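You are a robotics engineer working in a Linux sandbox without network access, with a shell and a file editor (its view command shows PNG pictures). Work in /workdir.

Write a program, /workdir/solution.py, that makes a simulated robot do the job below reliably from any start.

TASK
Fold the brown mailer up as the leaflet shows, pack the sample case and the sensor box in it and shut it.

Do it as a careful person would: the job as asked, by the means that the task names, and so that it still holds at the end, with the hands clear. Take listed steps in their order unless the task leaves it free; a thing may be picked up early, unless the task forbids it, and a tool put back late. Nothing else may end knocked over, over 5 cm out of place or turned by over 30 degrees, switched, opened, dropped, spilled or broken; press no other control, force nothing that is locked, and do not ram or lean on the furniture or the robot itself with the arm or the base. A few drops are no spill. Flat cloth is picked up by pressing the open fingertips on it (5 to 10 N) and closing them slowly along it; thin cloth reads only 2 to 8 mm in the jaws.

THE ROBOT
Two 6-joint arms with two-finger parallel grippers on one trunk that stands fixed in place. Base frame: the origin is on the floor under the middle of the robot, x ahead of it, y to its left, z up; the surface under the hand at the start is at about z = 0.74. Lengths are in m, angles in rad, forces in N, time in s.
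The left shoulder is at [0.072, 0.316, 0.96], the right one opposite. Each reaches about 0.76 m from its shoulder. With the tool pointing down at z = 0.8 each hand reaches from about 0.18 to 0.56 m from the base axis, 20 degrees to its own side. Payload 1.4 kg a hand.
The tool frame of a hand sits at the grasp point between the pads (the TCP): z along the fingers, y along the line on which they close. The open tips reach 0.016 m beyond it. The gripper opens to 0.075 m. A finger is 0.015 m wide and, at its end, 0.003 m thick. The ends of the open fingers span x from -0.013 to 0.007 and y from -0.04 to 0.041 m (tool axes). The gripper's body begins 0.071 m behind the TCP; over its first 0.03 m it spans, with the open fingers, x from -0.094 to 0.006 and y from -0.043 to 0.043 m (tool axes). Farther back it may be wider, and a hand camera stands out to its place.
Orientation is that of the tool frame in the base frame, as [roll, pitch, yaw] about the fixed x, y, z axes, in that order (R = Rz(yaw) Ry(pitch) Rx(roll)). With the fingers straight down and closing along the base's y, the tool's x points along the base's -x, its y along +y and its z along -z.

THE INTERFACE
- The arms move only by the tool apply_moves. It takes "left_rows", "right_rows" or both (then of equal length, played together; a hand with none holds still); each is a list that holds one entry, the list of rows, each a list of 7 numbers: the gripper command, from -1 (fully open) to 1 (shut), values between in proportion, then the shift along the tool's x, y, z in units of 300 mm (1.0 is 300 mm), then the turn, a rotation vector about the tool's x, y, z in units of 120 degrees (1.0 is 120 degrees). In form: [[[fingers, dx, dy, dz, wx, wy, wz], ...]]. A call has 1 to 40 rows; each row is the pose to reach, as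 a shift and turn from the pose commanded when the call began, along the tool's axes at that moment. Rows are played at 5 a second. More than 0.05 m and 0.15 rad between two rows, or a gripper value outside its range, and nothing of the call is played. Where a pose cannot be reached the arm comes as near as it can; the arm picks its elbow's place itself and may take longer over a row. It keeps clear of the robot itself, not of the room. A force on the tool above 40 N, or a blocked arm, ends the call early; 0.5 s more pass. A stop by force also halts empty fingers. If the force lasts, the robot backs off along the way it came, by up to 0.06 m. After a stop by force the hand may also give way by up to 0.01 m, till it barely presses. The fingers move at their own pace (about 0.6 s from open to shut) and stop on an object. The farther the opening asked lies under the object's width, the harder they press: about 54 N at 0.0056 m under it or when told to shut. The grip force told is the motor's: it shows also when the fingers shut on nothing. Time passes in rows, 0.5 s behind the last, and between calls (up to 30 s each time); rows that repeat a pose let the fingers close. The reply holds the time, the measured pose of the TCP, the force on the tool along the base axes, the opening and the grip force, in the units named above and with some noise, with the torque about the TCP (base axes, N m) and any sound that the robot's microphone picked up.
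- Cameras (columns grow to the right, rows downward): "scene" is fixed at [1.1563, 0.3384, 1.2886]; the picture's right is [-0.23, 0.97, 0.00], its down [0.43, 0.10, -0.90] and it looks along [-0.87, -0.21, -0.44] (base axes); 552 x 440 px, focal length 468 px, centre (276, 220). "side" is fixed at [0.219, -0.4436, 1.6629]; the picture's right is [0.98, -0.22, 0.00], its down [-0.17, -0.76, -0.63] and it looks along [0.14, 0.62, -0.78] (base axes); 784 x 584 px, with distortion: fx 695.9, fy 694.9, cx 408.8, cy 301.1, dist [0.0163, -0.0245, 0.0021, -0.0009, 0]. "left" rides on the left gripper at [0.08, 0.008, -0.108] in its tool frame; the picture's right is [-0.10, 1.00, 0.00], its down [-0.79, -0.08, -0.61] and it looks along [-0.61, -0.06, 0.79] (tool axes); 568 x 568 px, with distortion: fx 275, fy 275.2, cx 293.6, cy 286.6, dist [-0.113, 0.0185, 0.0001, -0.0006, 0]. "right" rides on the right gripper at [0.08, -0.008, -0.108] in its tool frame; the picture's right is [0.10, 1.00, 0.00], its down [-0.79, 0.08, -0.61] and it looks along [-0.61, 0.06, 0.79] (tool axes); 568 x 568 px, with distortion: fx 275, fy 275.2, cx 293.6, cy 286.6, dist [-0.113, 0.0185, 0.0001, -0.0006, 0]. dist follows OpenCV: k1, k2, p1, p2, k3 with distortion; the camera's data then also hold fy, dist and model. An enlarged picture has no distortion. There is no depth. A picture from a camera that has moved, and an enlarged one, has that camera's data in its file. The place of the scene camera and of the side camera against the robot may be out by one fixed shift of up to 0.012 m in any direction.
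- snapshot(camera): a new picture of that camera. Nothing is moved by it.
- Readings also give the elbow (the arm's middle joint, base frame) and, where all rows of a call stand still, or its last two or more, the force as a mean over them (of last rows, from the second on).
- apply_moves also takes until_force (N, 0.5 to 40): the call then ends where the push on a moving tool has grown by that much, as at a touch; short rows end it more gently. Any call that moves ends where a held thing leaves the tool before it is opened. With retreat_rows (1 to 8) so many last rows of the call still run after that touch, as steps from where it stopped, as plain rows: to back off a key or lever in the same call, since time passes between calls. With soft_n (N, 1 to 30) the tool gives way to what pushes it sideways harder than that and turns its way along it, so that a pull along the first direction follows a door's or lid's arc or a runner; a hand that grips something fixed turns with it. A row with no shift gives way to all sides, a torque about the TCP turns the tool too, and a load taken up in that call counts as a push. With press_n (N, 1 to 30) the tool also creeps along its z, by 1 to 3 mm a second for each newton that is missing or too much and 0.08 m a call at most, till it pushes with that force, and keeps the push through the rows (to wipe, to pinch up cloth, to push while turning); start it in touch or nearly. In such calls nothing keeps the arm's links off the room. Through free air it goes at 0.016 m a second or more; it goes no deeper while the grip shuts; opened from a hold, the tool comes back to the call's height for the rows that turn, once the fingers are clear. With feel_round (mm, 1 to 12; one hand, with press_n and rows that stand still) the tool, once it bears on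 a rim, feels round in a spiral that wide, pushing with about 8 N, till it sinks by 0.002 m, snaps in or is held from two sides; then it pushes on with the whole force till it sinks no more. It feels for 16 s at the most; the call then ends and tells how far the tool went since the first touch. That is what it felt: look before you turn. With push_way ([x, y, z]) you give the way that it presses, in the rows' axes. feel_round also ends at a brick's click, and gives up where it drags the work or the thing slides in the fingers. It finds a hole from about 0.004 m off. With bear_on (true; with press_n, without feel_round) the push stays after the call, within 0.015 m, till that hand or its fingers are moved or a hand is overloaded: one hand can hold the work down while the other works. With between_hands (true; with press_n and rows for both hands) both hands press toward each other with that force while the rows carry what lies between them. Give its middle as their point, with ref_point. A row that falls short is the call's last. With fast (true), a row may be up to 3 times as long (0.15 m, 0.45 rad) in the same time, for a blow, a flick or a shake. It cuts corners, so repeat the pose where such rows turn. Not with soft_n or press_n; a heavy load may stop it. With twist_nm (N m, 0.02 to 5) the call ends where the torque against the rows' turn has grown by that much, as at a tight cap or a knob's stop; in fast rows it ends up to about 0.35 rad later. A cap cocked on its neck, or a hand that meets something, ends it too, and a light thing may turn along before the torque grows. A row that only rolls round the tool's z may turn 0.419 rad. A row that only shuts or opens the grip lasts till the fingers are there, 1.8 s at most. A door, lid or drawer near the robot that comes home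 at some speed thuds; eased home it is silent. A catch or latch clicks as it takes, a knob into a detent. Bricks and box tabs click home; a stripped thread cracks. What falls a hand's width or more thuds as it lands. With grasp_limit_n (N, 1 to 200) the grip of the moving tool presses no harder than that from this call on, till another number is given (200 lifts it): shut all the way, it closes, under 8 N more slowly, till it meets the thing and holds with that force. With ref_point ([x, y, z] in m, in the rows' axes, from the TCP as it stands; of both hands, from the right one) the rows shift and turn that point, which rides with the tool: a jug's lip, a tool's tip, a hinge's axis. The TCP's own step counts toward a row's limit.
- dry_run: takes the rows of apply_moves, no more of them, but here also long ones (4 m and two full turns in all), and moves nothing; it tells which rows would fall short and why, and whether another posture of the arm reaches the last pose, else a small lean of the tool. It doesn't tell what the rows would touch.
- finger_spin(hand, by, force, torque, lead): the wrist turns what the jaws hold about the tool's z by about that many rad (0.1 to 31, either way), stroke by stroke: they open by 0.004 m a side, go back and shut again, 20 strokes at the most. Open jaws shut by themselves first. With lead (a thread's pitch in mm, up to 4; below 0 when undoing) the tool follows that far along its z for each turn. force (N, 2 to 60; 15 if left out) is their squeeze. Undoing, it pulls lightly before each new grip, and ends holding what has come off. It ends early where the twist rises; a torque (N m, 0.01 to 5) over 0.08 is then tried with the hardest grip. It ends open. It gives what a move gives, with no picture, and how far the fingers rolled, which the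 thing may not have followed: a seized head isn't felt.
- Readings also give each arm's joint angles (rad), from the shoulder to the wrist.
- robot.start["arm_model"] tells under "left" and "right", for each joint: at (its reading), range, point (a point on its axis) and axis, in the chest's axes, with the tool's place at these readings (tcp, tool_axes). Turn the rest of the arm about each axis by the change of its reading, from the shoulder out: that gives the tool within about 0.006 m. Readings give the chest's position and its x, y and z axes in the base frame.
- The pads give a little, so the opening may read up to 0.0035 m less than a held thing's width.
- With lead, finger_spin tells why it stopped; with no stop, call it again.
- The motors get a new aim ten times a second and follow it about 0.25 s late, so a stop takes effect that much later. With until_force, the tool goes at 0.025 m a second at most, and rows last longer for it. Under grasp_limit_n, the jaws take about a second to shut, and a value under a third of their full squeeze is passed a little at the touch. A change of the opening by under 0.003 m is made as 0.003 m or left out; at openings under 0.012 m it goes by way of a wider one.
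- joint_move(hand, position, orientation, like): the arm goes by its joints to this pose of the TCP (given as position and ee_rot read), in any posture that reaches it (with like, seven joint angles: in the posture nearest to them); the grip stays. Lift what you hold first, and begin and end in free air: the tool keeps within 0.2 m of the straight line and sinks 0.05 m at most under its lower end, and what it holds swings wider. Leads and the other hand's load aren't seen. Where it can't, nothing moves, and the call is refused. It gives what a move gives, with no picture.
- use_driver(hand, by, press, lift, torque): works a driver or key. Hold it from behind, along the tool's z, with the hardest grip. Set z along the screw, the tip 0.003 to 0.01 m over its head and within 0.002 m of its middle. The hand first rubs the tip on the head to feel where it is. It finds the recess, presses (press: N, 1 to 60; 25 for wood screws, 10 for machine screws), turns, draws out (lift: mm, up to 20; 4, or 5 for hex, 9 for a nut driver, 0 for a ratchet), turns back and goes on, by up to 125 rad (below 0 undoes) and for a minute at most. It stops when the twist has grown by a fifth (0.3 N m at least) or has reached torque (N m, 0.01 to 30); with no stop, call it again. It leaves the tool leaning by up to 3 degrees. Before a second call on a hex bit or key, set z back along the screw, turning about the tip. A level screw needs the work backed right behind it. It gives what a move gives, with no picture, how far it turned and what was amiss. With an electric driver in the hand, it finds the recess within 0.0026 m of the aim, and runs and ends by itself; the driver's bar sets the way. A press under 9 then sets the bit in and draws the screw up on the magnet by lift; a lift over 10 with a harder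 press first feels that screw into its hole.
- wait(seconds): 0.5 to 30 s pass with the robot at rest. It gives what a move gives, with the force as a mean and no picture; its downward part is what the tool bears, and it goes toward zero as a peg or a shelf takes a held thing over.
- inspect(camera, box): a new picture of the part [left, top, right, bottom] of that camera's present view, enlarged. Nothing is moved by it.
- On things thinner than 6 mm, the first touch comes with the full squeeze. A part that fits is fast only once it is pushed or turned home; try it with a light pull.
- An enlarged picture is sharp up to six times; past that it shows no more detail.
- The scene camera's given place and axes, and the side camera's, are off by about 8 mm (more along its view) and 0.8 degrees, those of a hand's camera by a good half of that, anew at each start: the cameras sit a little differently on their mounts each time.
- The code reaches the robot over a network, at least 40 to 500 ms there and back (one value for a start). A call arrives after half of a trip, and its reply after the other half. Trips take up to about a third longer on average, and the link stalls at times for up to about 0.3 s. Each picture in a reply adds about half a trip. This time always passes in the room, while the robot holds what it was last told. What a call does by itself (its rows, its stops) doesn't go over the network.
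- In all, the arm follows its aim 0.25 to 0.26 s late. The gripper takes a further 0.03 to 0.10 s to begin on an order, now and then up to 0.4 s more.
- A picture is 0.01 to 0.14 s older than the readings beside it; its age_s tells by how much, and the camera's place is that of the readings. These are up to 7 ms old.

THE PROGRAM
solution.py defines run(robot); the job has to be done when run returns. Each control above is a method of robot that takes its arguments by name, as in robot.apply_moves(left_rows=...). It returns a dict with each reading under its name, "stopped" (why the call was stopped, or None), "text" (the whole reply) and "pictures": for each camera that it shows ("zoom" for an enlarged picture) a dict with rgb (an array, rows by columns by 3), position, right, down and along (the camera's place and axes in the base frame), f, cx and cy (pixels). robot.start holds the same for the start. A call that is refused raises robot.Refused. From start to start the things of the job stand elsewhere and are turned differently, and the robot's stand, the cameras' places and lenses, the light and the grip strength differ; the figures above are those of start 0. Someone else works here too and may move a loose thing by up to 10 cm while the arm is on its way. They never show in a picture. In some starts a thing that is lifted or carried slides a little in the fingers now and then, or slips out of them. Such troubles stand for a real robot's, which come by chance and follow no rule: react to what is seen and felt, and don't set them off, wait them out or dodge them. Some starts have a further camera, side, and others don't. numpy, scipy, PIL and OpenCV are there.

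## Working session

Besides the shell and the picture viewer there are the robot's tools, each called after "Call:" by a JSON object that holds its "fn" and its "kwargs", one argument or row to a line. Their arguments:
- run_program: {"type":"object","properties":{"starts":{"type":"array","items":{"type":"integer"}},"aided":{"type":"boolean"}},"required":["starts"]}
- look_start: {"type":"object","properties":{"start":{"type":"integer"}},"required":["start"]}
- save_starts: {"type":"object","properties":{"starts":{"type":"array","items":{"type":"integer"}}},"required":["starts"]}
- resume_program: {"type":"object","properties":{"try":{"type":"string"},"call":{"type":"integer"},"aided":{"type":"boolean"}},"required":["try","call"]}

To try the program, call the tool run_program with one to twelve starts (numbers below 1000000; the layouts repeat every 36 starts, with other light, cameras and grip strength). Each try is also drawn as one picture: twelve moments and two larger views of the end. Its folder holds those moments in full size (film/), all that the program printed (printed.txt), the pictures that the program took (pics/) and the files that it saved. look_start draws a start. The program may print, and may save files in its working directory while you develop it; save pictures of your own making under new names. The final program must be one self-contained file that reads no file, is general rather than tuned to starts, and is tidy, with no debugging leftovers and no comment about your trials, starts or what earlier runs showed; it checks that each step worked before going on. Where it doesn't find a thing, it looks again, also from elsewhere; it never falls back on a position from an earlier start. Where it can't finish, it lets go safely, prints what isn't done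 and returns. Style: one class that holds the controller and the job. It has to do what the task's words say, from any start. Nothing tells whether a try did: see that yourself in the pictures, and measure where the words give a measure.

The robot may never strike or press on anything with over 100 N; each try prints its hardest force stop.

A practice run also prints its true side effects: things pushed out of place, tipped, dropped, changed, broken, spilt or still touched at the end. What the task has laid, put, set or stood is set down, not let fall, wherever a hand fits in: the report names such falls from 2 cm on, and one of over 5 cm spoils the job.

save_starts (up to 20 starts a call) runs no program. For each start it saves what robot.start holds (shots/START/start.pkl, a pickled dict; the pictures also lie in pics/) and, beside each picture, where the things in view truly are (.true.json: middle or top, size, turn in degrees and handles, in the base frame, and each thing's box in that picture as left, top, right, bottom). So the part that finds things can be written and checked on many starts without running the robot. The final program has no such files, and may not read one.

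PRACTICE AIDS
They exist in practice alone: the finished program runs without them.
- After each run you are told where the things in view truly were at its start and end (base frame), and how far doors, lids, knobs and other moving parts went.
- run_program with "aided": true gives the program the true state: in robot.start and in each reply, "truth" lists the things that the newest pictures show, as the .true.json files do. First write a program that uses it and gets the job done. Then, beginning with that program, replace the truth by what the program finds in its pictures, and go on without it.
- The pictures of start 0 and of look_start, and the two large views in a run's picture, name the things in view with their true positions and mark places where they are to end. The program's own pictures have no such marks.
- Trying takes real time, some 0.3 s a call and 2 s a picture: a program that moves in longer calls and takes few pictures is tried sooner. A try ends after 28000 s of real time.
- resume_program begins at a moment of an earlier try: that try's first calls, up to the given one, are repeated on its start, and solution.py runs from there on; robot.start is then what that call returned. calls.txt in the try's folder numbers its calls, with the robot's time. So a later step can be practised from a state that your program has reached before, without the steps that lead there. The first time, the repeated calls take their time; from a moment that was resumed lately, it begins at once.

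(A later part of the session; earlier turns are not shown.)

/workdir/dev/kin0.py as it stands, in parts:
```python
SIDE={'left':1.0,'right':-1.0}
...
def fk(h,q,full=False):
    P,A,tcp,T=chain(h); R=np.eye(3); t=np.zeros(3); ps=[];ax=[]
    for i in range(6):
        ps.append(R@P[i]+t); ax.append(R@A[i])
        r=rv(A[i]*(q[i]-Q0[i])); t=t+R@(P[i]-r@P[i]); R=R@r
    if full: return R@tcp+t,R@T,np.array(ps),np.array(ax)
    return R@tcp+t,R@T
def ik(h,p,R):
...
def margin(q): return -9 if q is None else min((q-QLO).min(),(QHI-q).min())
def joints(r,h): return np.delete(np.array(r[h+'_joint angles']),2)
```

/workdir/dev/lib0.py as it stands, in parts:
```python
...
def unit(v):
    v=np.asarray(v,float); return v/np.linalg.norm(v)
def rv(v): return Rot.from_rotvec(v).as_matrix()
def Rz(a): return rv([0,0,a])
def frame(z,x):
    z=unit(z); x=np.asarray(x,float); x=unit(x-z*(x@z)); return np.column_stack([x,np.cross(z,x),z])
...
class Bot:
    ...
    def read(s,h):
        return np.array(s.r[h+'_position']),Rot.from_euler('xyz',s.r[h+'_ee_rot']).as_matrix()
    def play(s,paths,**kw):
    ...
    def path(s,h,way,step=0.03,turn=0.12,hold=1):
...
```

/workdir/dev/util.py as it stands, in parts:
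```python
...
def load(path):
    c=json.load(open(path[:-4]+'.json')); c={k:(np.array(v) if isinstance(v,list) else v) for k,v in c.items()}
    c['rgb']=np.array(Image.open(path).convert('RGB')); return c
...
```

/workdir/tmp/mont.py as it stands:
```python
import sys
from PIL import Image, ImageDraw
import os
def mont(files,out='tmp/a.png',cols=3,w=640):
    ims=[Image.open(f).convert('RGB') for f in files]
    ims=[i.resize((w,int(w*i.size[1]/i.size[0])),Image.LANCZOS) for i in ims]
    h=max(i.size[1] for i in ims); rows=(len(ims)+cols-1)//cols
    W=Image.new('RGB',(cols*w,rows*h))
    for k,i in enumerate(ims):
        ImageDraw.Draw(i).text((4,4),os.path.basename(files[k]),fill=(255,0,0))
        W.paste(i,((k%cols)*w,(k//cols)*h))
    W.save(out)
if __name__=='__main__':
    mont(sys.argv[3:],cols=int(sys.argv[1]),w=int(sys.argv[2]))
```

View /workdir/tmp/a.png

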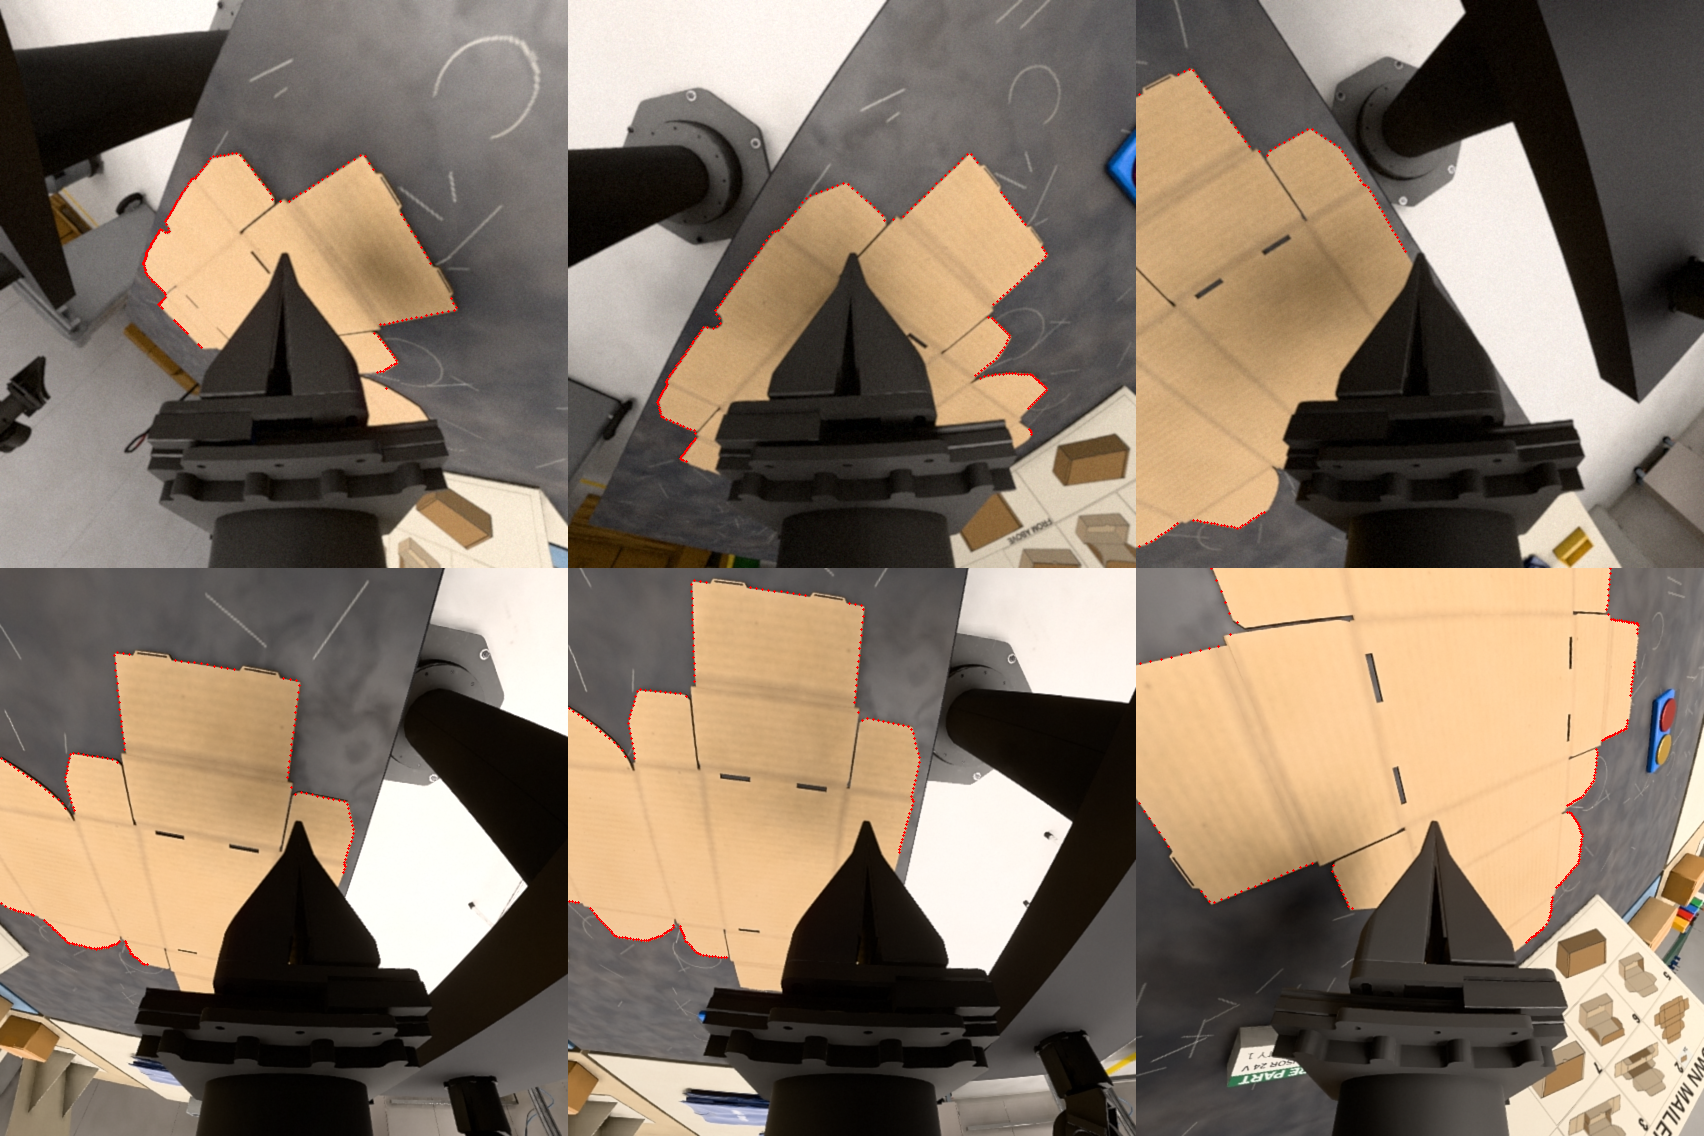

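```bash
cd /workdir; cat > tmp/c2.py <<'E'
import sys,pickle
for f in('lib0','kin0'): exec(open(f'dev/{f}.py').read())
from scipy.optimize import least_squares
D=pickle.load(open('tmp/cal.pkl','rb'))
def grav(h,q):
    p,R,ps,ax=fk(h,q,True)
    ms=[(1,(ps[1]+ps[2])/2,1.47),(2,(ps[2]+ps[3])/2,0.98),(3,ps[4],0.46),(4,ps[4],0.35),(5,p-0.10*R[:,2]-0.044*R[:,0],0.6)]
    return np.array([sum(np.cross(c-ps[i],[0,0,-9.81*m])@ax[i] for k,c,m in ms if k>=i) for i in range(6)])
for use in ('o','om','omg','omgb','omgbw'):
  print(use)
  for (s,h),L in D.items():
    L=[l for l in L if l['res']<0.4]
    def res(x,raw=False):
        r=[]
        for l in L:
            pt,Rt=fk(h,l['q']); Rm=Rt.T@l['Rc']; pm=Rt.T@(l['pc']-pt)
            g=grav(h,l['q']); sg=np.tanh((l['q']-l['qc'])/0.004)
            q=l['q']+x[:6]+('g' in use)*x[12:18]*g/np.array([1,8,5,1,1,.2])+('b' in use)*x[18:24]*sg
            p,R=fk(h,q); pc=p+R@(pm+('m' in use)*x[6:9]); Rc=R@rv(x[9:12]*('m' in use))@Rm
            if 'w' in use: W=rv(x[24:27]); pc=W@(pc-[0.06,0.3*SIDE[h],0.92])+[0.06,0.3*SIDE[h],0.92]+x[27:30]; Rc=W@Rc
            dR=l['R']@Rc.T
            r.append(np.r_[(l['p']+dR@(p-pc)-p)/0.001,Rot.from_matrix(dR).as_rotvec()/0.005])
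        if raw: return np.array(r)
        return np.r_[np.ravel(r),x[:6]/0.05,x[6:9]/0.004,x[9:12]/0.008,x[12:18]/0.02,x[18:24]/0.01,x[24:27]/0.01,x[27:30]/0.003]
    o=least_squares(res,np.zeros(30),x_scale=0.01); r=res(o.x,True); x=o.x
    print(s,h,len(L),'rms mm',r[:,:3].std(0).round(1),'deg',np.degrees(r[:,3:].std(0)*0.005).round(2),'off',np.degrees(x[:6]).round(1),*(['cam',(x[6:9]*1e3).round(1),np.degrees(x[9:12]).round(1),'g',np.degrees(x[12:18]).round(1),'b',np.degrees(x[18:24]).round(2)] if use in('omgb',) else []))
E
python3 tmp/c2.py
```

```text
o
9 left 14 rms mm [2.8 5.1 1.4] deg [0.27 0.51 0.28] off [-0.8  1.  -0.4 -0.5 -1.   0.5]
9 right 14 rms mm [2.2 3.1 0.9] deg [0.36 0.26 0.19] off [-0.5  1.2 -0.6  0.2 -0.   4.9]
30 left 14 rms mm [2.9 2.3 1.1] deg [0.6  0.34 0.21] off [ 1.1 -0.8  1.6 -2.   2.  -1.7]
30 right 14 rms mm [3.2 6.1 2.4] deg [0.46 0.35 0.23] off [-1.3  1.  -0.9  3.  -0.3 -2. ]
14 left 14 rms mm [2.1 4.5 2.1] deg [0.48 0.24 0.31] off [-1.2  1.3 -1.8  2.5 -0.8 -0.1]
14 right 14 rms mm [2.1 2.2 1.5] deg [0.42 0.31 0.26] off [-0.1  0.7 -1.2  1.7  2.1  1.4]
om
9 left 14 rms mm [1.9 1.6 1.1] deg [0.29 0.29 0.29] off [-0.9  0.2  0.3 -0.3 -1.3  0.5]
9 right 14 rms mm [1.7 2.5 0.9] deg [0.25 0.26 0.17] off [-0.7  0.7 -0.3  0.8 -0.3  4.5]
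30 left 14 rms mm [1.8 1.4 1.1] deg [0.49 0.31 0.26] off [ 1.  -0.5  0.9 -1.5  2.  -1.8]
30 right 14 rms mm [2.4 4.6 1.7] deg [0.34 0.34 0.21] off [-1.2  2.3 -4.2  5.3 -0.5 -1.9]
14 left 14 rms mm [2.2 4.4 2.1] deg [0.36 0.24 0.29] off [-1.2  1.4 -1.9  2.7 -0.8 -0.2]
14 right 14 rms mm [1.8 2.3 1.5] deg [0.36 0.25 0.25] off [ 0.1  0.7 -1.1  1.5  2.2  1.5]
omg
9 left 14 rms mm [1.4 1.5 0.8] deg [0.21 0.23 0.3 ] off [-0.8  0.3 -0.1  0.1 -1.2  0.6]
9 right 14 rms mm [0.9 2.3 0.9] deg [0.26 0.2  0.16] off [-0.8  0.1 -1.6  0.9 -0.2  4.4]
30 left 14 rms mm [1.6 1.3 1. ] deg [0.42 0.27 0.27] off [ 1.1 -1.1  0.5 -1.1  2.1 -1.7]
30 right 14 rms mm [1.7 4.4 1.7] deg [0.37 0.24 0.21] off [-1.3  2.6 -5.8  5.1 -0.4 -1.9]
14 left 14 rms mm [2.  3.8 1.4] deg [0.41 0.38 0.29] off [-1.2  2.8 -1.6  3.1 -0.8 -0.1]
14 right 14 rms mm [0.9 2.1 1.5] deg [0.37 0.16 0.25] off [ 0.1  0.9 -2.1  1.6  2.   1.5]
omgb
9 left 14 rms mm [1.3 1.4 0.8] deg [0.21 0.22 0.18] off [-0.8  0.1  0.3  0.  -1.2  0.6] cam [-5.1  2.7  3.6] [-0.4  0.  -0.1] g [ 0.   0.  -0.3  0.9 -0.4  0. ] b [ 0.18  0.15  0.13 -0.02  0.08  0.12]
9 right 14 rms mm [0.8 1.6 0.9] deg [0.24 0.24 0.12] off [-0.8  0.1 -1.2  0.8 -0.3  4.4] cam [-4.7 -0.7  4.8] [ 0.6 -0.2  0.2] g [ 0.   0.   1.4  0.8 -1.   0. ] b [ 0.29  0.05  0.04 -0.07  0.05  0.09]
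30 left 14 rms mm [1.3 1.2 0.8] deg [0.4  0.21 0.15] off [ 1.2 -1.2  0.9 -1.2  2.1 -1.6] cam [ 2.  -3.2  2.9] [-0.2 -0.3  0.1] g [-0.   0.5 -0.2  0.9 -1.   0. ] b [0.17 0.2  0.24 0.15 0.12 0.16]
30 right 14 rms mm [1.3 2.6 1.7] deg [0.32 0.29 0.37] off [-1.4  2.8 -5.2  4.7 -0.3 -2. ] cam [4.3 2.9 4.2] [ 0.4 -0.2 -0.1] g [-0.  -0.7  2.1  1.  -2.2  0. ] b [0.57 0.17 0.3  0.18 0.23 0.09]
14 left 14 rms mm [1.8 3.6 1.4] deg [0.37 0.36 0.19] off [-1.1  2.3 -1.6  3.1 -0.8 -0.2] cam [ 0.2 -1.1  0.6] [-0.3 -0.4 -0. ] g [ 0.  -0.6 -0.9  1.2 -1.   0. ] b [ 0.31  0.13 -0.06 -0.13  0.05  0.09]
14 right 14 rms mm [0.9 2.1 1.3] deg [0.34 0.17 0.15] off [ 0.   0.6 -1.8  1.6  2.   1.4] cam [ 1.  -1.2  0.5] [-0.2  0.3  0.1] g [-0.  -0.   0.8  1.2 -1.3  0. ] b [0.05 0.13 0.02 0.03 0.13 0.16]
omgbw
9 left 14 rms mm [0.9 0.7 0.7] deg [0.11 0.17 0.09] off [-0.4  1.3 -0.2 -0.  -1.6  1. ]
9 right 14 rms mm [0.7 0.8 0.4] deg [0.1  0.16 0.09] off [-0.3  0.2 -0.2  0.9 -0.7  5. ]
30 left 14 rms mm [0.8 0.8 0.7] deg [0.16 0.17 0.08] off [ 0.5  0.5  0.7 -1.3  1.8 -2.2]
30 right 14 rms mm [0.9 1.  0.5] deg [0.15 0.22 0.18] off [-0.5  1.1 -1.2  2.9 -0.9 -1.2]
14 left 14 rms mm [0.7 1.1 0.6] deg [0.15 0.13 0.09] off [-0.2 -0.   0.1  2.7 -1.3  0.7]
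14 right 14 rms mm [0.8 0.7 0.4] deg [0.17 0.13 0.12] off [0.5 0.3 0.  0.9 1.6 1.9]
```

```bash
cd /workdir; cat > tmp/c3.py <<'E'
import sys,pickle
for f in('lib0','kin0'): exec(open(f'dev/{f}.py').read())
for s in(9,30,14):
  st,log=pickle.load(open(f'runs/005_start{s}/log.pkl','rb'))
  for h in SIDE:
    E=[];T=[]
    for e in log:
        if e[0]!='c' or e[1]!=h: continue
        q=joints(e[3],h); p,R,ps,ax=fk(h,q,True); F=np.array(e[3][h+'_force']); M=np.array(e[3][h+'_moment'])
        T.append([(np.cross(p-ps[i],F)+M)@ax[i] for i in range(6)]); E.append(q-ik(h,*e[2]))
    E=np.array(E);T=np.array(T)
    print(s,h,'k',np.array([np.polyfit(E[:,i],T[:,i],1)[0] for i in range(6)]).round(1),'corr',np.array([np.corrcoef(E[:,i],T[:,i])[0,1] for i in range(6)]).round(2),'+',np.degrees([np.mean(e[e>0]) for e in E.T]).round(2),'-',np.degrees([np.mean(e[e<0]) for e in E.T]).round(2))
E
python3 tmp/c3.py
```

```text
9 left k [  1.1 -44.4 150.6 -79.    6.1  10.2] corr [ 0.01 -0.92  0.92 -0.52  0.43  0.41] + [0.27 0.98 0.93 0.56 0.78 0.72] - [-0.31 -1.04 -0.62 -0.64 -0.68 -0.65]
9 right k [ 36.4 -30.8 141.2 -79.1   8.7  -6.7] corr [ 0.32 -0.77  0.92 -0.57  0.5  -0.34] + [0.27 1.5  0.98 0.98 0.81 0.89] - [-0.16 -1.15 -0.85 -0.62 -0.63 -0.62]
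30 left k [ 10.2 -30.6 131.5 -61.2   7.2   9.1] corr [ 0.13 -0.95  0.94 -0.6   0.47  0.35] + [0.28 0.92 1.   0.74 0.72 0.6 ] - [-0.33 -1.29 -0.58 -0.8  -0.75 -0.56]
30 right k [ 32.7 -26.9 138.  -96.5   5.5  -5. ] corr [ 0.25 -0.79  0.9  -0.59  0.39 -0.2 ] + [0.36 1.66 0.92 0.8  0.89 0.73] - [-0.22 -1.44 -0.92 -0.6  -0.72 -0.66]
14 left k [-10.2 -39.6 137.  -87.7  12.6   3.8] corr [-0.12 -0.91  0.89 -0.56  0.81  0.16] + [0.31 1.08 1.28 0.39 0.69 0.63] - [-0.38 -1.15 -0.53 -0.91 -0.88 -0.77]
14 right k [ -2.3 -30.  143.6 -84.4   2.4   7. ] corr [-0.02 -0.71  0.9  -0.52  0.22  0.29] + [0.21 1.55 0.84 0.66 0.69 0.7 ] - [-0.17 -1.12 -0.75 -0.64 -0.77 -0.7 ]
```

```bash
cd /workdir; cat > tmp/c4.py <<'E'
import sys,pickle
for f in('lib0','kin0'): exec(open(f'dev/{f}.py').read())
D=pickle.load(open('tmp/cal.pkl','rb'))
def grav(h,q):
    p,R,ps,ax=fk(h,q,True)
    ms=[(1,(ps[1]+ps[2])/2,1.47),(2,(ps[2]+ps[3])/2,0.98),(3,ps[4],0.46),(4,ps[4],0.35),(5,p-0.10*R[:,2]-0.044*R[:,0],0.6)]
    return np.array([sum(np.cross(c-ps[i],[0,0,-9.81*m])@ax[i] for k,c,m in ms if k>=i) for i in range(6)])
def design(h,l):
    q=l['q']; p,R,ps,ax=fk(h,q,True); pc=l['pc']
    rot=lambda a,o:np.r_[np.cross(a,p-o),a]; tr=lambda a:np.r_[a,0,0,0]
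    J=np.array([rot(ax[i],ps[i]) for i in range(6)]).T; g=grav(h,q); sg=np.tanh((q-l['qc'])/0.004)
    B={'off':J,'sag':J*g,'gs':J*np.tanh(g/0.05),'back':J*sg,'scale':J*(q-[0,0.6,1.4,1,1.57,0]),'sin':np.c_[J*np.sin(q),J*np.cos(q)],
       'camp':np.array([tr(R[:,i]) for i in range(3)]).T,'camr':np.array([rot(R[:,i],pc) for i in range(3)]).T,
       'basep':np.array([tr(a) for a in np.eye(3)]).T,'baser':np.array([rot(a,ps[0]) for a in np.eye(3)]).T,
       'len':np.array([tr(unit(ps[2]-ps[1])),tr(unit(ps[3]-ps[2])),tr(unit(ps[4]-ps[3])),tr(unit(ps[1]-ps[0])),tr(ax[1])]).T,
       'skew':np.array([rot(b,ps[i]) for i in range(1,6) for b in (unit(np.cross(ax[i],ax[i-1]) if i not in(2,3) else ps[i]-ps[i-1]),)]).T}
    dR=l['R']@l['Rc'].T
    return B,np.r_[l['p']+dR@(p-pc)-p,Rot.from_matrix(dR).as_rotvec()]
S=dict(off=0.03,sag=np.array([1,1,1,5,5,5])*0.002,gs=0.003,back=0.003,scale=0.005,sin=0.005,camp=0.003,camr=0.005,basep=0.002,baser=0.005,len=0.001,skew=0.003,np=0.0006,nr=0.002)
DD=[[design(h,l) for l in L if l['res']<0.4] for (s,h),L in D.items()]
def ev(S,show=False):
    tot=0
    for L in DD:
        A=np.vstack([np.hstack([B[k]*S[k] for k in B]) for B,y in L]); y=np.concatenate([y for B,y in L])
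        N=np.tile(np.r_[[S['np']**2]*3,[S['nr']**2]*3],len(L)); C=A@A.T+np.diag(N); a=np.linalg.solve(C,y); tot+=y@a+np.linalg.slogdet(C)[1]
        if show:
            x=A.T@a; i=0; o=[]
            for k,b in L[0][0].items():
                if k in show: o.append(k+str((x[i:i+b.shape[1]]*S[k]*(1e3 if k in('camp','basep','len') else 57.3)).round(2)))
                i+=b.shape[1]
            Ci=np.linalg.inv(C); loo=np.array([np.linalg.solve(Ci[6*j:6*j+6,6*j:6*j+6],a[6*j:6*j+6]) for j in range(len(L))])
            print(*o,'LOO',(loo.std(0)*[1e3,1e3,1e3,57.3,57.3,57.3]).round(2))
    return tot
for it in range(6):
    for k in S:
        c=[(ev({**S,k:S[k]*f}),f) for f in(0.5,0.75,1,1.3,2)]; S[k]=S[k]*min(c)[1]
print(S); ev(S,('back','sag','gs','basep','baser','camp'))
E
python3 tmp/c4.py
```

```text
{'off': 0.03, 'sag': array([0.001, 0.001, 0.001, 0.005, 0.005, 0.005]), 'gs': 0.0016875000000000002, 'back': 0.0021937500000000004, 'scale': 0.0010562500000000001, 'sin': 0.00017578125, 'camp': 0.003, 'camr': 0.005, 'basep': 0.008, 'baser': 0.016900000000000002, 'len': 0.0026000000000000003, 'skew': 0.0011250000000000001, 'np': 0.0006, 'nr': 0.002}
sag[ 0.   -0.03  0.03  0.48  0.05  0.  ] gs[ 0.    0.01 -0.    0.07  0.09  0.  ] back[0.2  0.03 0.03 0.01 0.08 0.07] camp[-5.11  2.61  1.45] basep[3.39 2.48 1.96] baser[ 0.07 -1.36  0.09] LOO [1.35 0.74 0.83 0.13 0.21 0.1 ]
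sag[ 0.    0.02 -0.02  0.26  0.05  0.  ] gs[ 0.    0.   -0.    0.1   0.01  0.  ] back[0.16 0.08 0.02 0.09 0.06 0.12] camp[-3.7  -0.6  -0.01] basep[ 7.97 -0.46 -8.48] baser[ 0.13 -1.1  -0.07] LOO [0.82 0.53 0.57 0.13 0.13 0.06]
sag[ 0.    0.   -0.01  0.45  0.06 -0.  ] gs[ 0.    0.    0.    0.01  0.07 -0.  ] back[0.18 0.07 0.05 0.09 0.13 0.08] camp[ 1.59 -1.94 -0.78] basep[-2.22 -7.15 -2.12] baser[-0.05 -1.52 -0.12] LOO [1.13 1.27 0.88 0.22 0.19 0.09]
sag[ 0.    0.02  0.    0.12  0.2  -0.  ] gs[ 0.    0.   -0.    0.15  0.03 -0.  ] back[ 0.14  0.06 -0.01  0.1   0.03  0.12] camp[ 6.95  3.97 -3.58] basep[18.47  3.82 -9.22] baser[ 0.06 -1.25 -0.06] LOO [0.9  0.45 0.77 0.16 0.18 0.11]
sag[ 0.    0.03  0.02  0.19  0.02 -0.  ] gs[ 0.    0.   -0.    0.09  0.11 -0.  ] back[0.23 0.14 0.09 0.05 0.17 0.12] camp[ 1.36 -0.62 -3.18] basep[15.29  0.48 -8.37] baser[-0.1  -1.33  0.08] LOO [0.46 1.21 0.68 0.18 0.17 0.1 ]
sag[ 0.    0.03  0.02  0.33  0.16 -0.  ] gs[ 0.   0.   0.   0.1  0.1 -0. ] back[0.13 0.1  0.04 0.05 0.13 0.12] camp[ 1.88 -1.7  -3.73] basep[ 8.07  1.93 -5.98] baser[ 0.24 -1.37  0.17] LOO [0.98 0.57 0.72 0.2  0.1  0.11]
```

```bash
cd /workdir; cat > dev/lib1.py <<'E'
TABLE=0.74
def grav(ps,ax,p,R):
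    ms=[(1,(ps[1]+ps[2])/2,1.47),(2,(ps[2]+ps[3])/2,0.98),(3,ps[4],0.46),(4,ps[4],0.35),(5,p-0.10*R[:,2]-0.044*R[:,0],0.6)]
    return np.array([sum(np.cross(c-ps[i],[0,0,-9.81*m])@ax[i] for k,c,m in ms if k>=i) for i in range(6)])
# off6 sag6 back6 basep3 baser3 len4 camp3 camr3
MEAN=np.r_[np.zeros(6),0,0,0,0.006,0.003,0,np.radians([0.18,0.07,0.04,0.07,0.1,0.1]),0,0,0,0,-0.022,0,np.zeros(10)]
SIG=np.r_[0.015,0.02,0.02,0.035,0.03,0.045,1e-5,0.001,0.001,0.003,0.003,1e-5,[0.001]*6,[0.008]*3,[0.006]*3,[0.0026]*4,[0.003]*3,[0.005]*3]
def true_fk(h,x,q,lag,jac=False):
    p,R,ps,ax=fk(h,q,True); g=grav(ps,ax,p,R)
    p,R,ps,ax=fk(h,q+x[:6]+x[6:12]*g+x[12:18]*lag,True)
    L=np.array([unit(ps[2]-ps[1]),unit(ps[3]-ps[2]),unit(ps[4]-ps[3]),ax[1]])
    W=rv(x[21:24]); p2=W@(p+x[24:28]@L-ps[0])+ps[0]+x[18:21]
    if not jac: return p2,W@R
    J=np.c_[np.cross(ax,p-ps),ax].T
    return p2,W@R,np.c_[J,J*g,J*lag,np.eye(6)[:,:3],np.c_[np.cross(np.eye(3),p-ps[0]),np.eye(3)].T,np.r_[L.T,np.zeros((3,4))]]
FRICTION=np.radians([0.28,1.25,0.85,0.7,0.75,0.68]); KP=np.array([80,80,80,10,10,10.])
class Bot2(Bot):
    def __init__(s,robot,cal):
        Bot.__init__(s,robot); s.cal=cal; s.n=0
        s.q={h:joints(s.r,h) for h in SIDE}; s.dir={h:np.zeros(6) for h in SIDE}; s.F={h:np.zeros(3) for h in SIDE}
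        s.des={h:true_fk(h,cal[h],s.q[h],np.zeros(6)) for h in SIDE}; s.log=open('log.txt','w')
    def say(s,*a): print(*a,file=s.log,flush=True)
    def save(s,name):
        pickle.dump({k:v for k,v in s.__dict__.items() if k not in('robot','log')},open(f'{name}.pkl','wb')); s.say('CHECKPOINT',name,s.n)
    def restore(s,path): s.__dict__.update(pickle.load(open(path,'rb')))
    def true(s,h):
        q=joints(s.r,h); return true_fk(h,s.cal[h],q,np.tanh((q-ik(h,*s.cmd[h]))/0.004))
    def solve(s,h,p,R,lag):
        pa,Ra=p.copy(),R
        for i in range(3):
            q=ik(h,pa,Ra); pt,Rt=true_fk(h,s.cal[h],q,lag); pa=pa+p-pt; Ra=R@Rt.T@Ra
        return ik(h,pa,Ra)
    def mv(s,step=0.02,turn=0.09,hold=1,F={},kw={},**ways):
        paths={}
        for h,way in ways.items():
            keep=s.cmd[h]; s.cmd[h]=s.des[h]; P=s.path(h,way,step,turn,hold); s.cmd[h]=keep; out=[]
            F0=s.F[h]; F1=np.array(F.get(h,F0),float)
            for k,(p,R,g) in enumerate(P):
                q=s.solve(h,p,R,-s.dir[h])
                if margin(q)<0: s.say('LIMIT',h,q)
                s.dir[h]=np.clip(s.dir[h]+(q-s.q[h])/0.004,-1,1); s.q[h]=q
                f=F0+(F1-F0)*min(1,(k+1)/3); pp,RR,ps,ax=fk(h,q,True)
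                out.append(fk(h,q+s.dir[h]*FRICTION+np.cross(ax,pp-ps)@f/KP)+(g,))
            s.des[h]=P[-1][:2]; paths[h]=out; s.F[h]=F1
        n=max(len(p) for p in paths.values()); s.n+=(n+39)//40
        return s.play(paths,**kw)
    def truth(s):
        T={t['name'].replace('brown mailer ',''):t for t in s.r.get('truth',[])}; m=T.get('brown mailer',{})
        return f"box {m.get('centre')} {m.get('yaw')} tilt {m.get('tilt')} "+' '.join(f"{''.join(w[0] for w in n.split()) if n!='lid' else n}={t['now']:.0f}" for n,t in sorted(T.items()) if 'now' in t and abs(t['now'])>0.5)
    def rep(s,h,tag=''):
        p,R=s.true(h); pd,Rd=s.des[h]
        s.say(s.n,tag,h,'tip',(s.Rb.T@(p+0.016*R[:,2]-s.cb)*1e3).round(1),'err',(s.Rb.T@(p-pd)*1e3).round(1),np.degrees(Rot.from_matrix(R@Rd.T).as_rotvec()).round(1),'F',s.r[h+'_force'],'gap',s.r[h+'_finger_gap'],s.truth())
    def look(s,centre=None,w=130,cam='side'):
        c=s.side; P=s.cb+s.Rb@(np.zeros(3) if centre is None else np.array(centre)/1e3)
        q=np.array([c['right'],c['down'],c['along']])@(P-c['position']); u=np.array([c['cx'],c['cy']])+c['f']*q[:2]/q[2]
        s.n+=1; r=s.robot.inspect(camera='side',box=[int(u[0]-w),int(u[1]-w*0.75),int(u[0]+w),int(u[1]+w*0.75)]); s.r['truth']=r.get('truth',[])
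    def snap(s,h):
        s.n+=1; r=s.robot.snapshot(camera=h); s.r['truth']=r.get('truth',[]); return r['pictures'][h]
    def W(s,at,z,x,g,pt=(0,0,16)):
        R=s.Rb@frame(z,x); return (s.cb+s.Rb@np.array(at,float)/1e3-R@np.array(pt,float)/1e3,R,g)
def setup(robot,res=None):
    b=Bot2(robot,pickle.load(open('/workdir/tmp/cal9.pkl','rb')))
    if res: b.restore(res); return b
    b.side={k:v for k,v in robot.start['pictures']['side'].items() if k!='rgb'}
    b.cb=np.array([0.429,0.132,0.74]); b.Rb=Rz(np.radians(-94.05)); return b
E
cat > tmp/c5.py <<'E'
import sys,pickle
for f in('lib0','kin0','lib1'): exec(open(f'dev/{f}.py').read())
from scipy.optimize import least_squares
D=pickle.load(open('tmp/cal.pkl','rb')); cal={}
for h in SIDE:
    L=D[9,h]
    def res(x):
        r=[]
        for l in L:
            pt,Rt=fk(h,l['q']); Rm=Rt.T@l['Rc']; pm=Rt.T@(l['pc']-pt)
            p,R=true_fk(h,x,l['q'],np.tanh((l['q']-l['qc'])/0.004)); pc=p+R@(pm+x[28:31]); Rc=R@rv(x[31:34])@Rm; dR=l['R']@Rc.T
            r.append(np.r_[(l['p']+dR@(p-pc)-p)/0.0006,Rot.from_matrix(dR).as_rotvec()/0.002])
        return np.r_[np.ravel(r),(x-MEAN)/SIG]
    o=least_squares(res,MEAN,x_scale=SIG); cal[h]=o.x; print(o.cost,o.x[18:])
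    print(true_fk(h,o.x,np.array([0.403,0.874,1.478,0.763,1.562,0.407]),np.array([1,-1,-1,1,0,0]))[0])
pickle.dump(cal,open('tmp/cal9.pkl','wb'))
E
python3 tmp/c5.py
cat > dev/e3.py <<'E'
def run(robot):
    b=setup(robot); W=b.W
    dn=[0,0,-1]
    t=np.radians(10); z=[0,np.sin(t),-np.cos(t)]
    # near finger inner tip
    R=frame(z,[1,0,0]); sy=-np.sign(R[1,1]); pt=(0,37.5*sy,16)
    b.mv(left=[W([-70,20,150],dn,[0,-1,0],1),W([-70,20,30],dn,[0,-1,0],1)],right=[W([70,-140,150],z,[1,0,0],-1,pt),W([70,-140,30],z,[1,0,0],-1,pt)],step=0.03)
    b.rep('left');b.rep('right')
    b.mv(left=[W([-70,20,3],dn,[0,-1,0],1)],right=[W([70,-140,0],z,[1,0,0],-1,pt)],step=0.006);b.rep('left');b.rep('right')
    b.mv(left=[(None,)],right=[(None,)],F={'left':[0,0,-10],'right':[0,0,-2]},hold=3);b.rep('left');b.rep('right')
    b.look([50,-100,20],100); b.snap('right'); b.save('c1')
    for y in(-134,-130,-126,-122):
        b.mv(right=[W([70,y,0],z,[1,0,0],-1,pt)],step=0.003); b.rep('right')
    b.snap('right')
    for a in(5,10,15,20,30,45,60,75,90):
        r=56 if a<20 else 52
        b.mv(right=[W([70,-66.5-r*np.cos(np.radians(a)),r*np.sin(np.radians(a))],z,[1,0,0],-1,pt)],step=0.004,F={'right':[0,0,0]}); b.rep('right',a)
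        if a in(10,30,90): b.look([50,-100,20],100); b.snap('right')
E
cat dev/lib0.py dev/kin0.py dev/lib1.py dev/e3.py > solution.py
```

```text
46.81728010763674 [ 0.0034  0.0025  0.0021  0.0019 -0.0231  0.0009 -0.0041 -0.002   0.0006  0.0002 -0.0051  0.0026  0.0012 -0.0078  0.0046 -0.0013]
[0.4234 0.1259 0.7566]
32.255615455457715 [ 0.0074 -0.0013 -0.0094  0.0021 -0.0203 -0.0006 -0.0028 -0.0024 -0.0012  0.0011 -0.0037 -0.0006  0.0004  0.0054 -0.0026  0.0015]
[ 0.4254 -0.123   0.7551]
```

Call:
{"fn": "run_program", "kwargs": {
  "starts": [9],
  "aided": true
}}

```text
start 9: the program ran to its end; ended at 25 s after 25 calls; force stops 0; side effects: none; picture: runs/006_start9/film.png
truly, at the start (base frame, m): brown mailer middle [0.429, 0.132, 0.741], turned -94.0 degrees; sample case middle [0.54, 0.487, 0.749], turned -173.0 degrees; brown mailer inside top [0.433, 0.132, 0.743], turned -94.0 degrees; sensor box middle [0.63, -0.147, 0.75], turned -137.0 degrees; brown mailer left inner wall middle [0.444, 0.344, 0.741], turned to 0.0 degrees (shut 90.0, open 0.0); brown mailer left front ear middle [0.341, 0.274, 0.741], turned to -0.0 degrees (shut 90.0, open 0.0); brown mailer left wall top middle [0.441, 0.309, 0.741], turned to 0.0 degrees (shut 90.0, open 0.0); brown mailer right inner wall middle [0.414, -0.079, 0.741], turned to 0.0 degrees (shut 90.0, open 0.0); brown mailer left outer wall middle [0.439, 0.273, 0.741], turned to 0.0 degrees (shut 90.0, open 0.0); brown mailer right wall top middle [0.417, -0.044, 0.741], turned to 0.0 degrees (shut 90.0, open 0.0)
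truly, at the end (base frame, m): brown mailer middle [0.429, 0.132, 0.741], turned -94.0 degrees; sample case middle [0.54, 0.487, 0.749], turned -173.0 degrees; brown mailer inside top [0.433, 0.132, 0.743], turned -94.0 degrees; sensor box middle [0.63, -0.147, 0.75], turned -137.0 degrees; brown mailer left outer wall middle [0.439, 0.273, 0.741], turned to 0.0 degrees (shut 90.0, open 0.0); brown mailer left wall top middle [0.441, 0.309, 0.741], turned to 0.0 degrees (shut 90.0, open 0.0); brown mailer left back ear middle [0.536, 0.26, 0.741], turned to 0.0 degrees (shut 90.0, open 0.0); brown mailer back wall middle [0.528, 0.125, 0.741], turned to -0.0 degrees (shut 90.0, open 0.0); brown mailer left front ear middle [0.341, 0.274, 0.741], turned to -0.0 degrees (shut 90.0, open 0.0); brown mailer front wall middle [0.331, 0.139, 0.741], turned to 0.0 degrees (shut 90.0, open 0.0); brown mailer left inner wall middle [0.444, 0.344, 0.741], turned to 0.0 degrees (shut 90.0, open 0.0); brown mailer right front ear middle [0.322, 0.005, 0.741], turned to -0.0 degrees (shut 90.0, open 0.0); brown mailer right outer wall middle [0.419, -0.008, 0.741], turned to 0.0 degrees (shut 90.0, open 0.0); brown mailer right wall top middle [0.417, -0.044, 0.741], turned to 0.0 degrees (shut 90.0, open 0.0); brown mailer left lid wing middle [0.635, 0.24, 0.741], turned to 0.0 degrees (shut 90.0, open 0.0); brown mailer lid middle [0.625, 0.119, 0.741], turned to -0.0 degrees (shut 90.0, open 0.0)
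truly, parts that move: brown mailer left inner wall turns from 90 (shut) to 0 (open) degrees: 0 at the start, 0 to 0 on the way, 0 at the end; brown mailer left front ear turns from 90 (shut) to 0 (open) degrees: -0 at the start, -0 to -0 on the way, -0 at the end; brown mailer left wall top turns from 90 (shut) to 0 (open) degrees: 0 at the start, 0 to 0 on the way, 0 at the end; brown mailer right inner wall turns from 90 (shut) to 0 (open) degrees: 0 at the start, 0 to 0 on the way, 0 at the end; brown mailer left outer wall turns from 90 (shut) to 0 (open) degrees: 0 at the start, 0 to 0 on the way, 0 at the end; brown mailer right wall top turns from 90 (shut) to 0 (open) degrees: 0 at the start, 0 to 0 on the way, 0 at the end; brown mailer left back ear turns from 90 (shut) to 0 (open) degrees: 0 at the start, 0 to 0 on the way, 0 at the end; brown mailer back wall turns from 90 (shut) to 0 (open) degrees: -0 at the start, -0 to -0 on the way, -0 at the end
```

```bash
cd /workdir; cat > tmp/last.sh <<'E'
R=$(ls -d runs/* | sort | tail -1); echo $R; cat $R/log.txt; python3 tmp/mont.py ${1:-4} ${2:-480} $(ls $R/pics/*.png | grep -v /000_ | tail -${3:-12})
E
sh tmp/last.sh
```

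```text
runs/006_start9
1  left tip [-68.5  16.1  85. ] err [ 1.5 -3.7 55. ] [ 0.4  0.9 -0.1] F [1.6, -0.4, 2.2] gap 0.0 box [0.429, 0.132, 0.741] -94.0 tilt 0 
1  right tip [  86.2 -103.9  157. ] err [ 16.2  -0.8 120.5] [ 0.4  0.4 -3.6] F [-5.0, -10.9, -4.0] gap 0.0749 box [0.429, 0.132, 0.741] -94.0 tilt 0 
2  left tip [-68.3  19.1  60.2] err [ 1.7 -0.8 57.2] [ 0.2  0.  -0.1] F [-0.1, 0.1, 2.3] gap 0.0 box [0.429, 0.132, 0.741] -94.0 tilt 0 
2  right tip [  87.3 -104.   135.2] err [ 17.1  -0.8 128.7] [-0.1  0.3 -3.2] F [0.3, 0.0, 2.4] gap 0.0749 box [0.429, 0.132, 0.741] -94.0 tilt 0 
3  left tip [-70.4  11.   36.5] err [-0.2 -8.6 33.4] [ 0.7  1.5 -0. ] F [0.8, 0.0, 2.0] gap 0.0 box [0.429, 0.132, 0.741] -94.0 tilt 0 
3  right tip [  90.7 -105.8  126.8] err [ 20.3  -2.5 120.3] [-0.7  0.8 -3.2] F [1.2, 1.3, 3.0] gap 0.0749 box [0.429, 0.132, 0.741] -94.0 tilt 0 
CHECKPOINT c1 5
6  right tip [ 90.6 -93.  129.4] err [ 20.3   4.2 122.9] [-0.5  0.5 -2.4] F [-6.4, -9.6, -2.5] gap 0.0749 box [0.429, 0.132, 0.741] -94.0 tilt 0 
7  right tip [ 91.1 -90.2 130. ] err [ 20.8   3.  123.5] [-0.7  0.5 -2. ] F [-6.7, -10.1, -2.2] gap 0.0749 box [0.429, 0.132, 0.741] -94.0 tilt 0 
8  right tip [ 90.2 -85.9 130.3] err [ 19.9   3.3 123.8] [-0.6  0.5 -2.3] F [-8.0, -9.2, -1.9] gap 0.0749 box [0.429, 0.132, 0.741] -94.0 tilt 0 
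9  right tip [ 91.  -82.5 130. ] err [ 20.7   2.7 123.5] [-0.8  0.5 -2.3] F [-7.8, -9.8, -1.4] gap 0.0749 box [0.429, 0.132, 0.741] -94.0 tilt 0 
11 5 right tip [ 87.4 -80.9 135.2] err [ 17.2   4.5 123.8] [-0.2  0.3 -2. ] F [-6.1, -8.4, -3.6] gap 0.0749 box [0.429, 0.132, 0.741] -94.0 tilt 0 
12 10 right tip [ 88.3 -81.3 135.3] err [ 18.1   3.5 119.1] [-0.4  0.4 -2. ] F [-6.4, -9.1, -2.4] gap 0.0749 box [0.429, 0.132, 0.741] -94.0 tilt 0 
15 15 right tip [ 88.4 -81.4 134.5] err [ 18.2   2.4 113.5] [-0.5  0.5 -2. ] F [-5.3, -8.3, -1.7] gap 0.0749 box [0.429, 0.132, 0.741] -94.0 tilt 0 
16 20 right tip [ 91.7 -77.5 129.1] err [ 21.3   1.2 104.9] [-1.1  0.9 -2.2] F [-2.3, -1.8, 1.0] gap 0.0749 box [0.429, 0.132, 0.741] -94.0 tilt 0 
17 30 right tip [ 92.6 -74.5 136.4] err [ 22.1   0.5 103.9] [-1.3  1.2 -2.4] F [-6.9, -8.9, -3.2] gap 0.0749 box [0.429, 0.132, 0.741] -94.0 tilt 0 
20 45 right tip [ 96.4 -69.6 136.5] err [25.6 -2.7 93.3] [-2.4  2.2 -1.9] F [-7.8, -9.4, -3.0] gap 0.0749 box [0.429, 0.132, 0.741] -94.0 tilt 0 
21 60 right tip [ 96.3 -66.7 138.8] err [ 25.5 -10.6  87.3] [-2.3  2.1 -2. ] F [-7.0, -8.1, -3.1] gap 0.0749 box [0.429, 0.132, 0.741] -94.0 tilt 0 
22 75 right tip [ 94.7 -68.9 138.7] err [ 24.  -25.3  82.1] [-2.3  2.1 -1.6] F [-5.6, -6.6, -2.6] gap 0.0749 box [0.429, 0.132, 0.741] -94.0 tilt 0 
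23 90 right tip [ 94.8 -69.  138.6] err [ 24.1 -38.8  80.1] [-2.3  2.1 -1.6] F [-6.8, -7.4, -1.2] gap 0.0749 box [0.429, 0.132, 0.741] -94.0 tilt 0 
```

View /workdir/tmp/a.png

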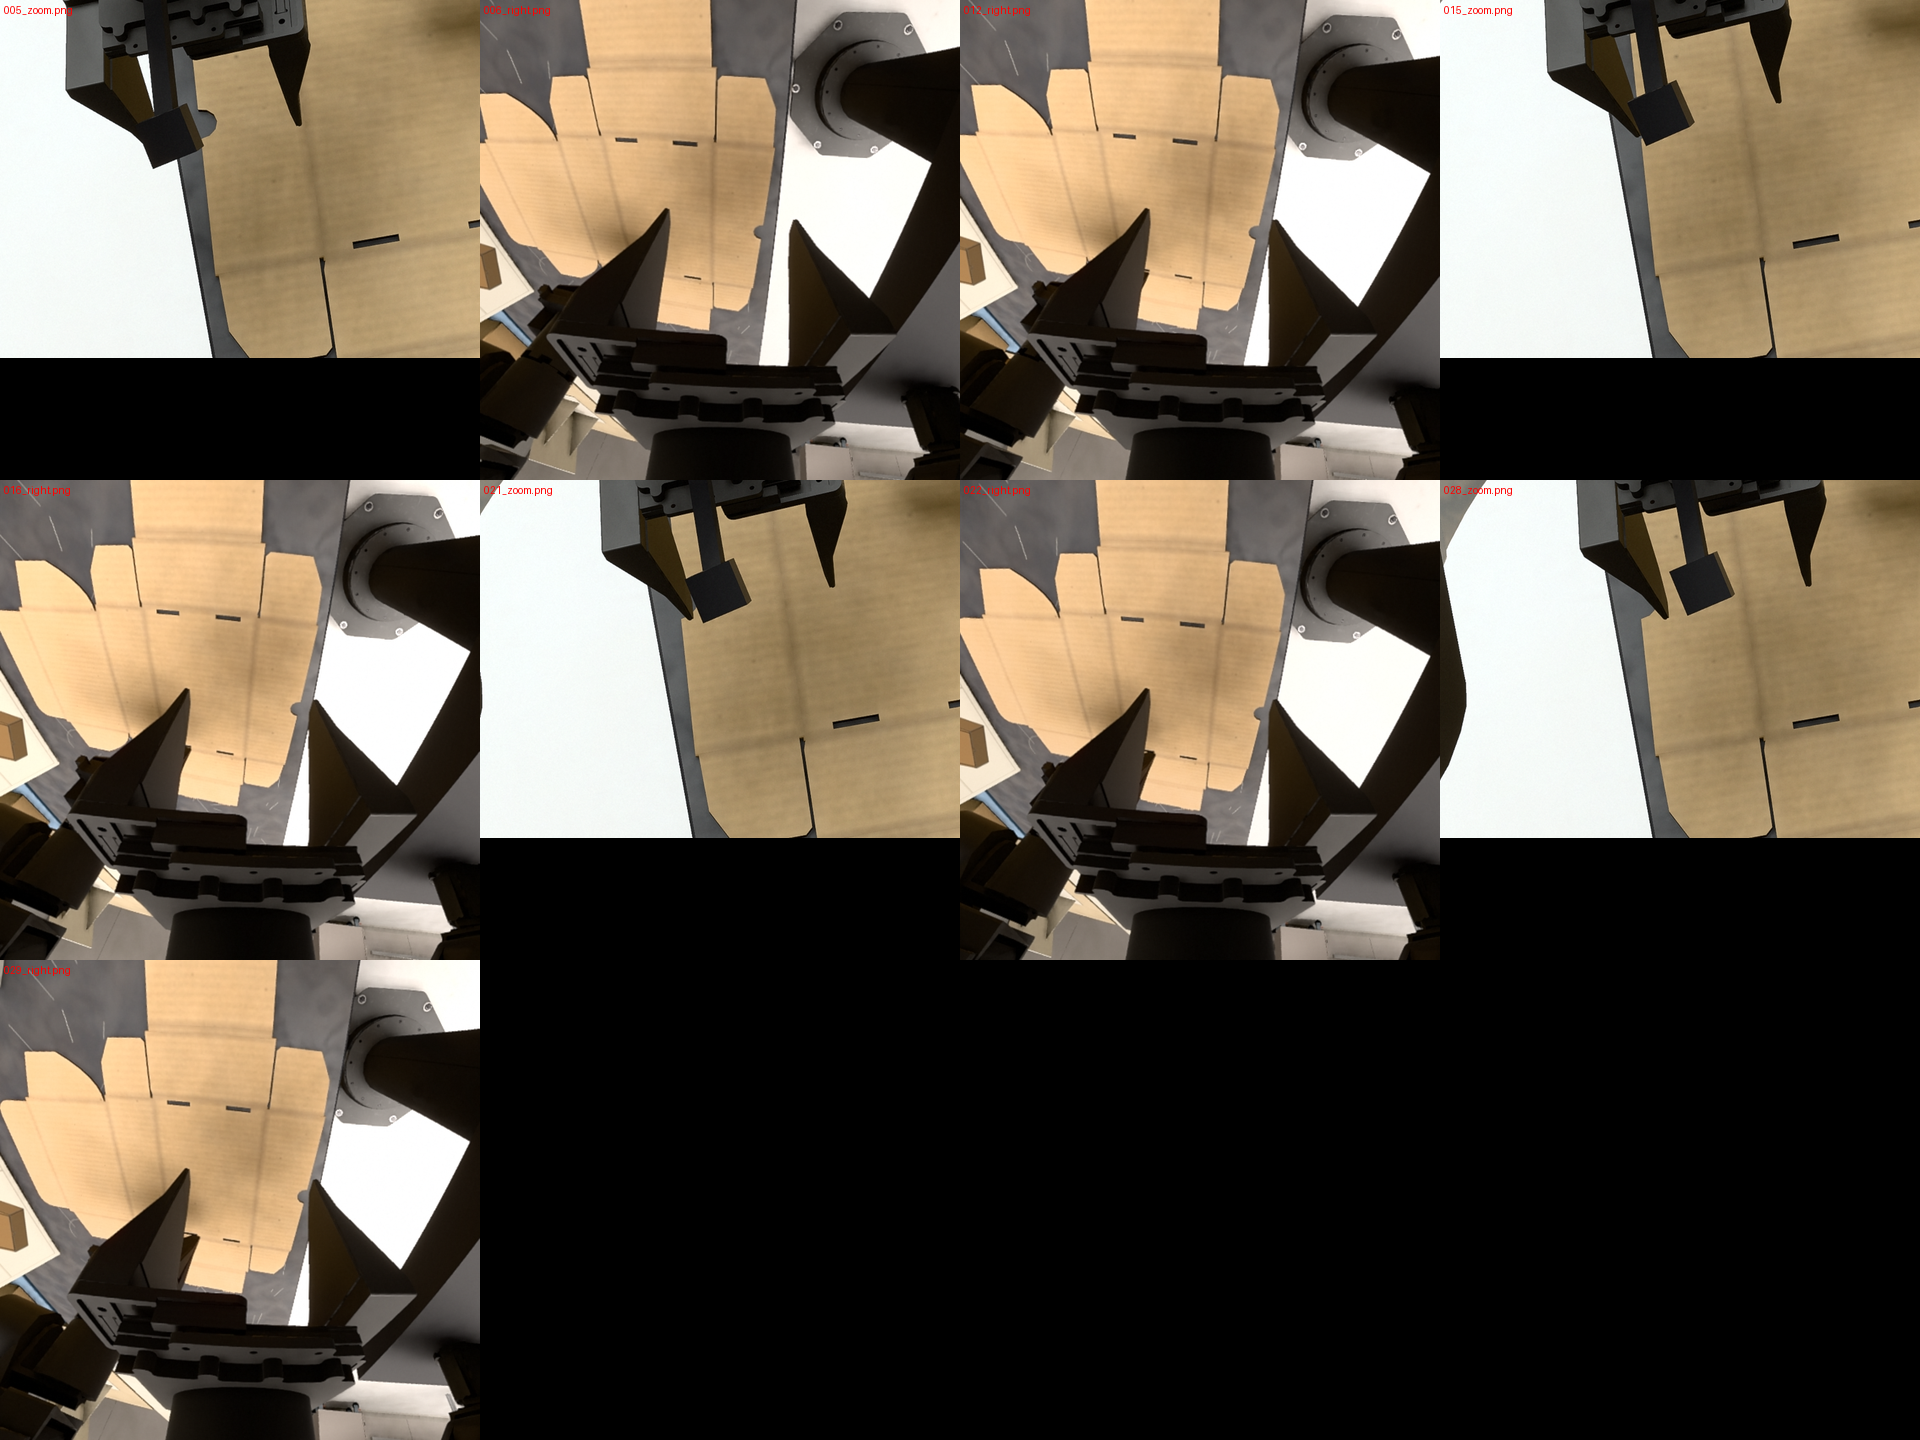

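```bash
cd /workdir; cat >> dev/lib1.py <<'E'
def dry(b,**ways):
    args={}
    for h,way in ways.items():
        p0,R0=b.cmd[h]; args[h+'_rows']=[[[float(g)]+list(map(float,R0.T@(p-p0)/0.3))+list(map(float,Rot.from_matrix(R0.T@R).as_rotvec()/np.radians(120))) for p,R,g in way]]
    b.n+=1; return b.robot.dry_run(**args)
E
cat > dev/e3.py <<'E'
def run(robot):
    b=setup(robot); W=b.W
    dn=[0,0,-1]
    t=np.radians(10); z=[0,np.sin(t),-np.cos(t)]
    R=frame(z,[1,0,0]); sy=-np.sign(R[1,1]); pt=(0,37.5*sy,16)
    t0=time.time()
    r=dry(b,left=[W([-70,20,150],dn,[0,-1,0],1),W([-70,20,30],dn,[0,-1,0],1)],right=[W([70,-140,150],z,[1,0,0],-1,pt),W([70,-140,30],z,[1,0,0],-1,pt)])
    b.say(time.time()-t0,{k:v for k,v in r.items() if k!='truth'})
    for nm,xl,xr in(('nat',[0,-1,0],[0,-1,0]),('out',[-1,0,0],[1,0,0])):
      for d in(150,130,110,90,80,70,60):
        r=dry(b,left=[W([-d,-30,30],dn,xl,1)],right=[W([d,-30,30],dn,xr,1)]); b.say(nm,d,r['text'])
    b.mv(left=[W([-70,20,150],dn,[0,-1,0],1),W([-70,20,30],dn,[0,-1,0],1)],right=[W([70,-140,150],z,[1,0,0],-1,pt),W([70,-140,30],z,[1,0,0],-1,pt)],step=0.03)
    b.say(b.r['text'],b.r['stopped'])
    b.look([0,0,200],250)
    robot.snapshot(camera='scene')
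E
cat dev/lib0.py dev/kin0.py dev/lib1.py dev/e3.py > solution.py
```

```text
(no output)
```

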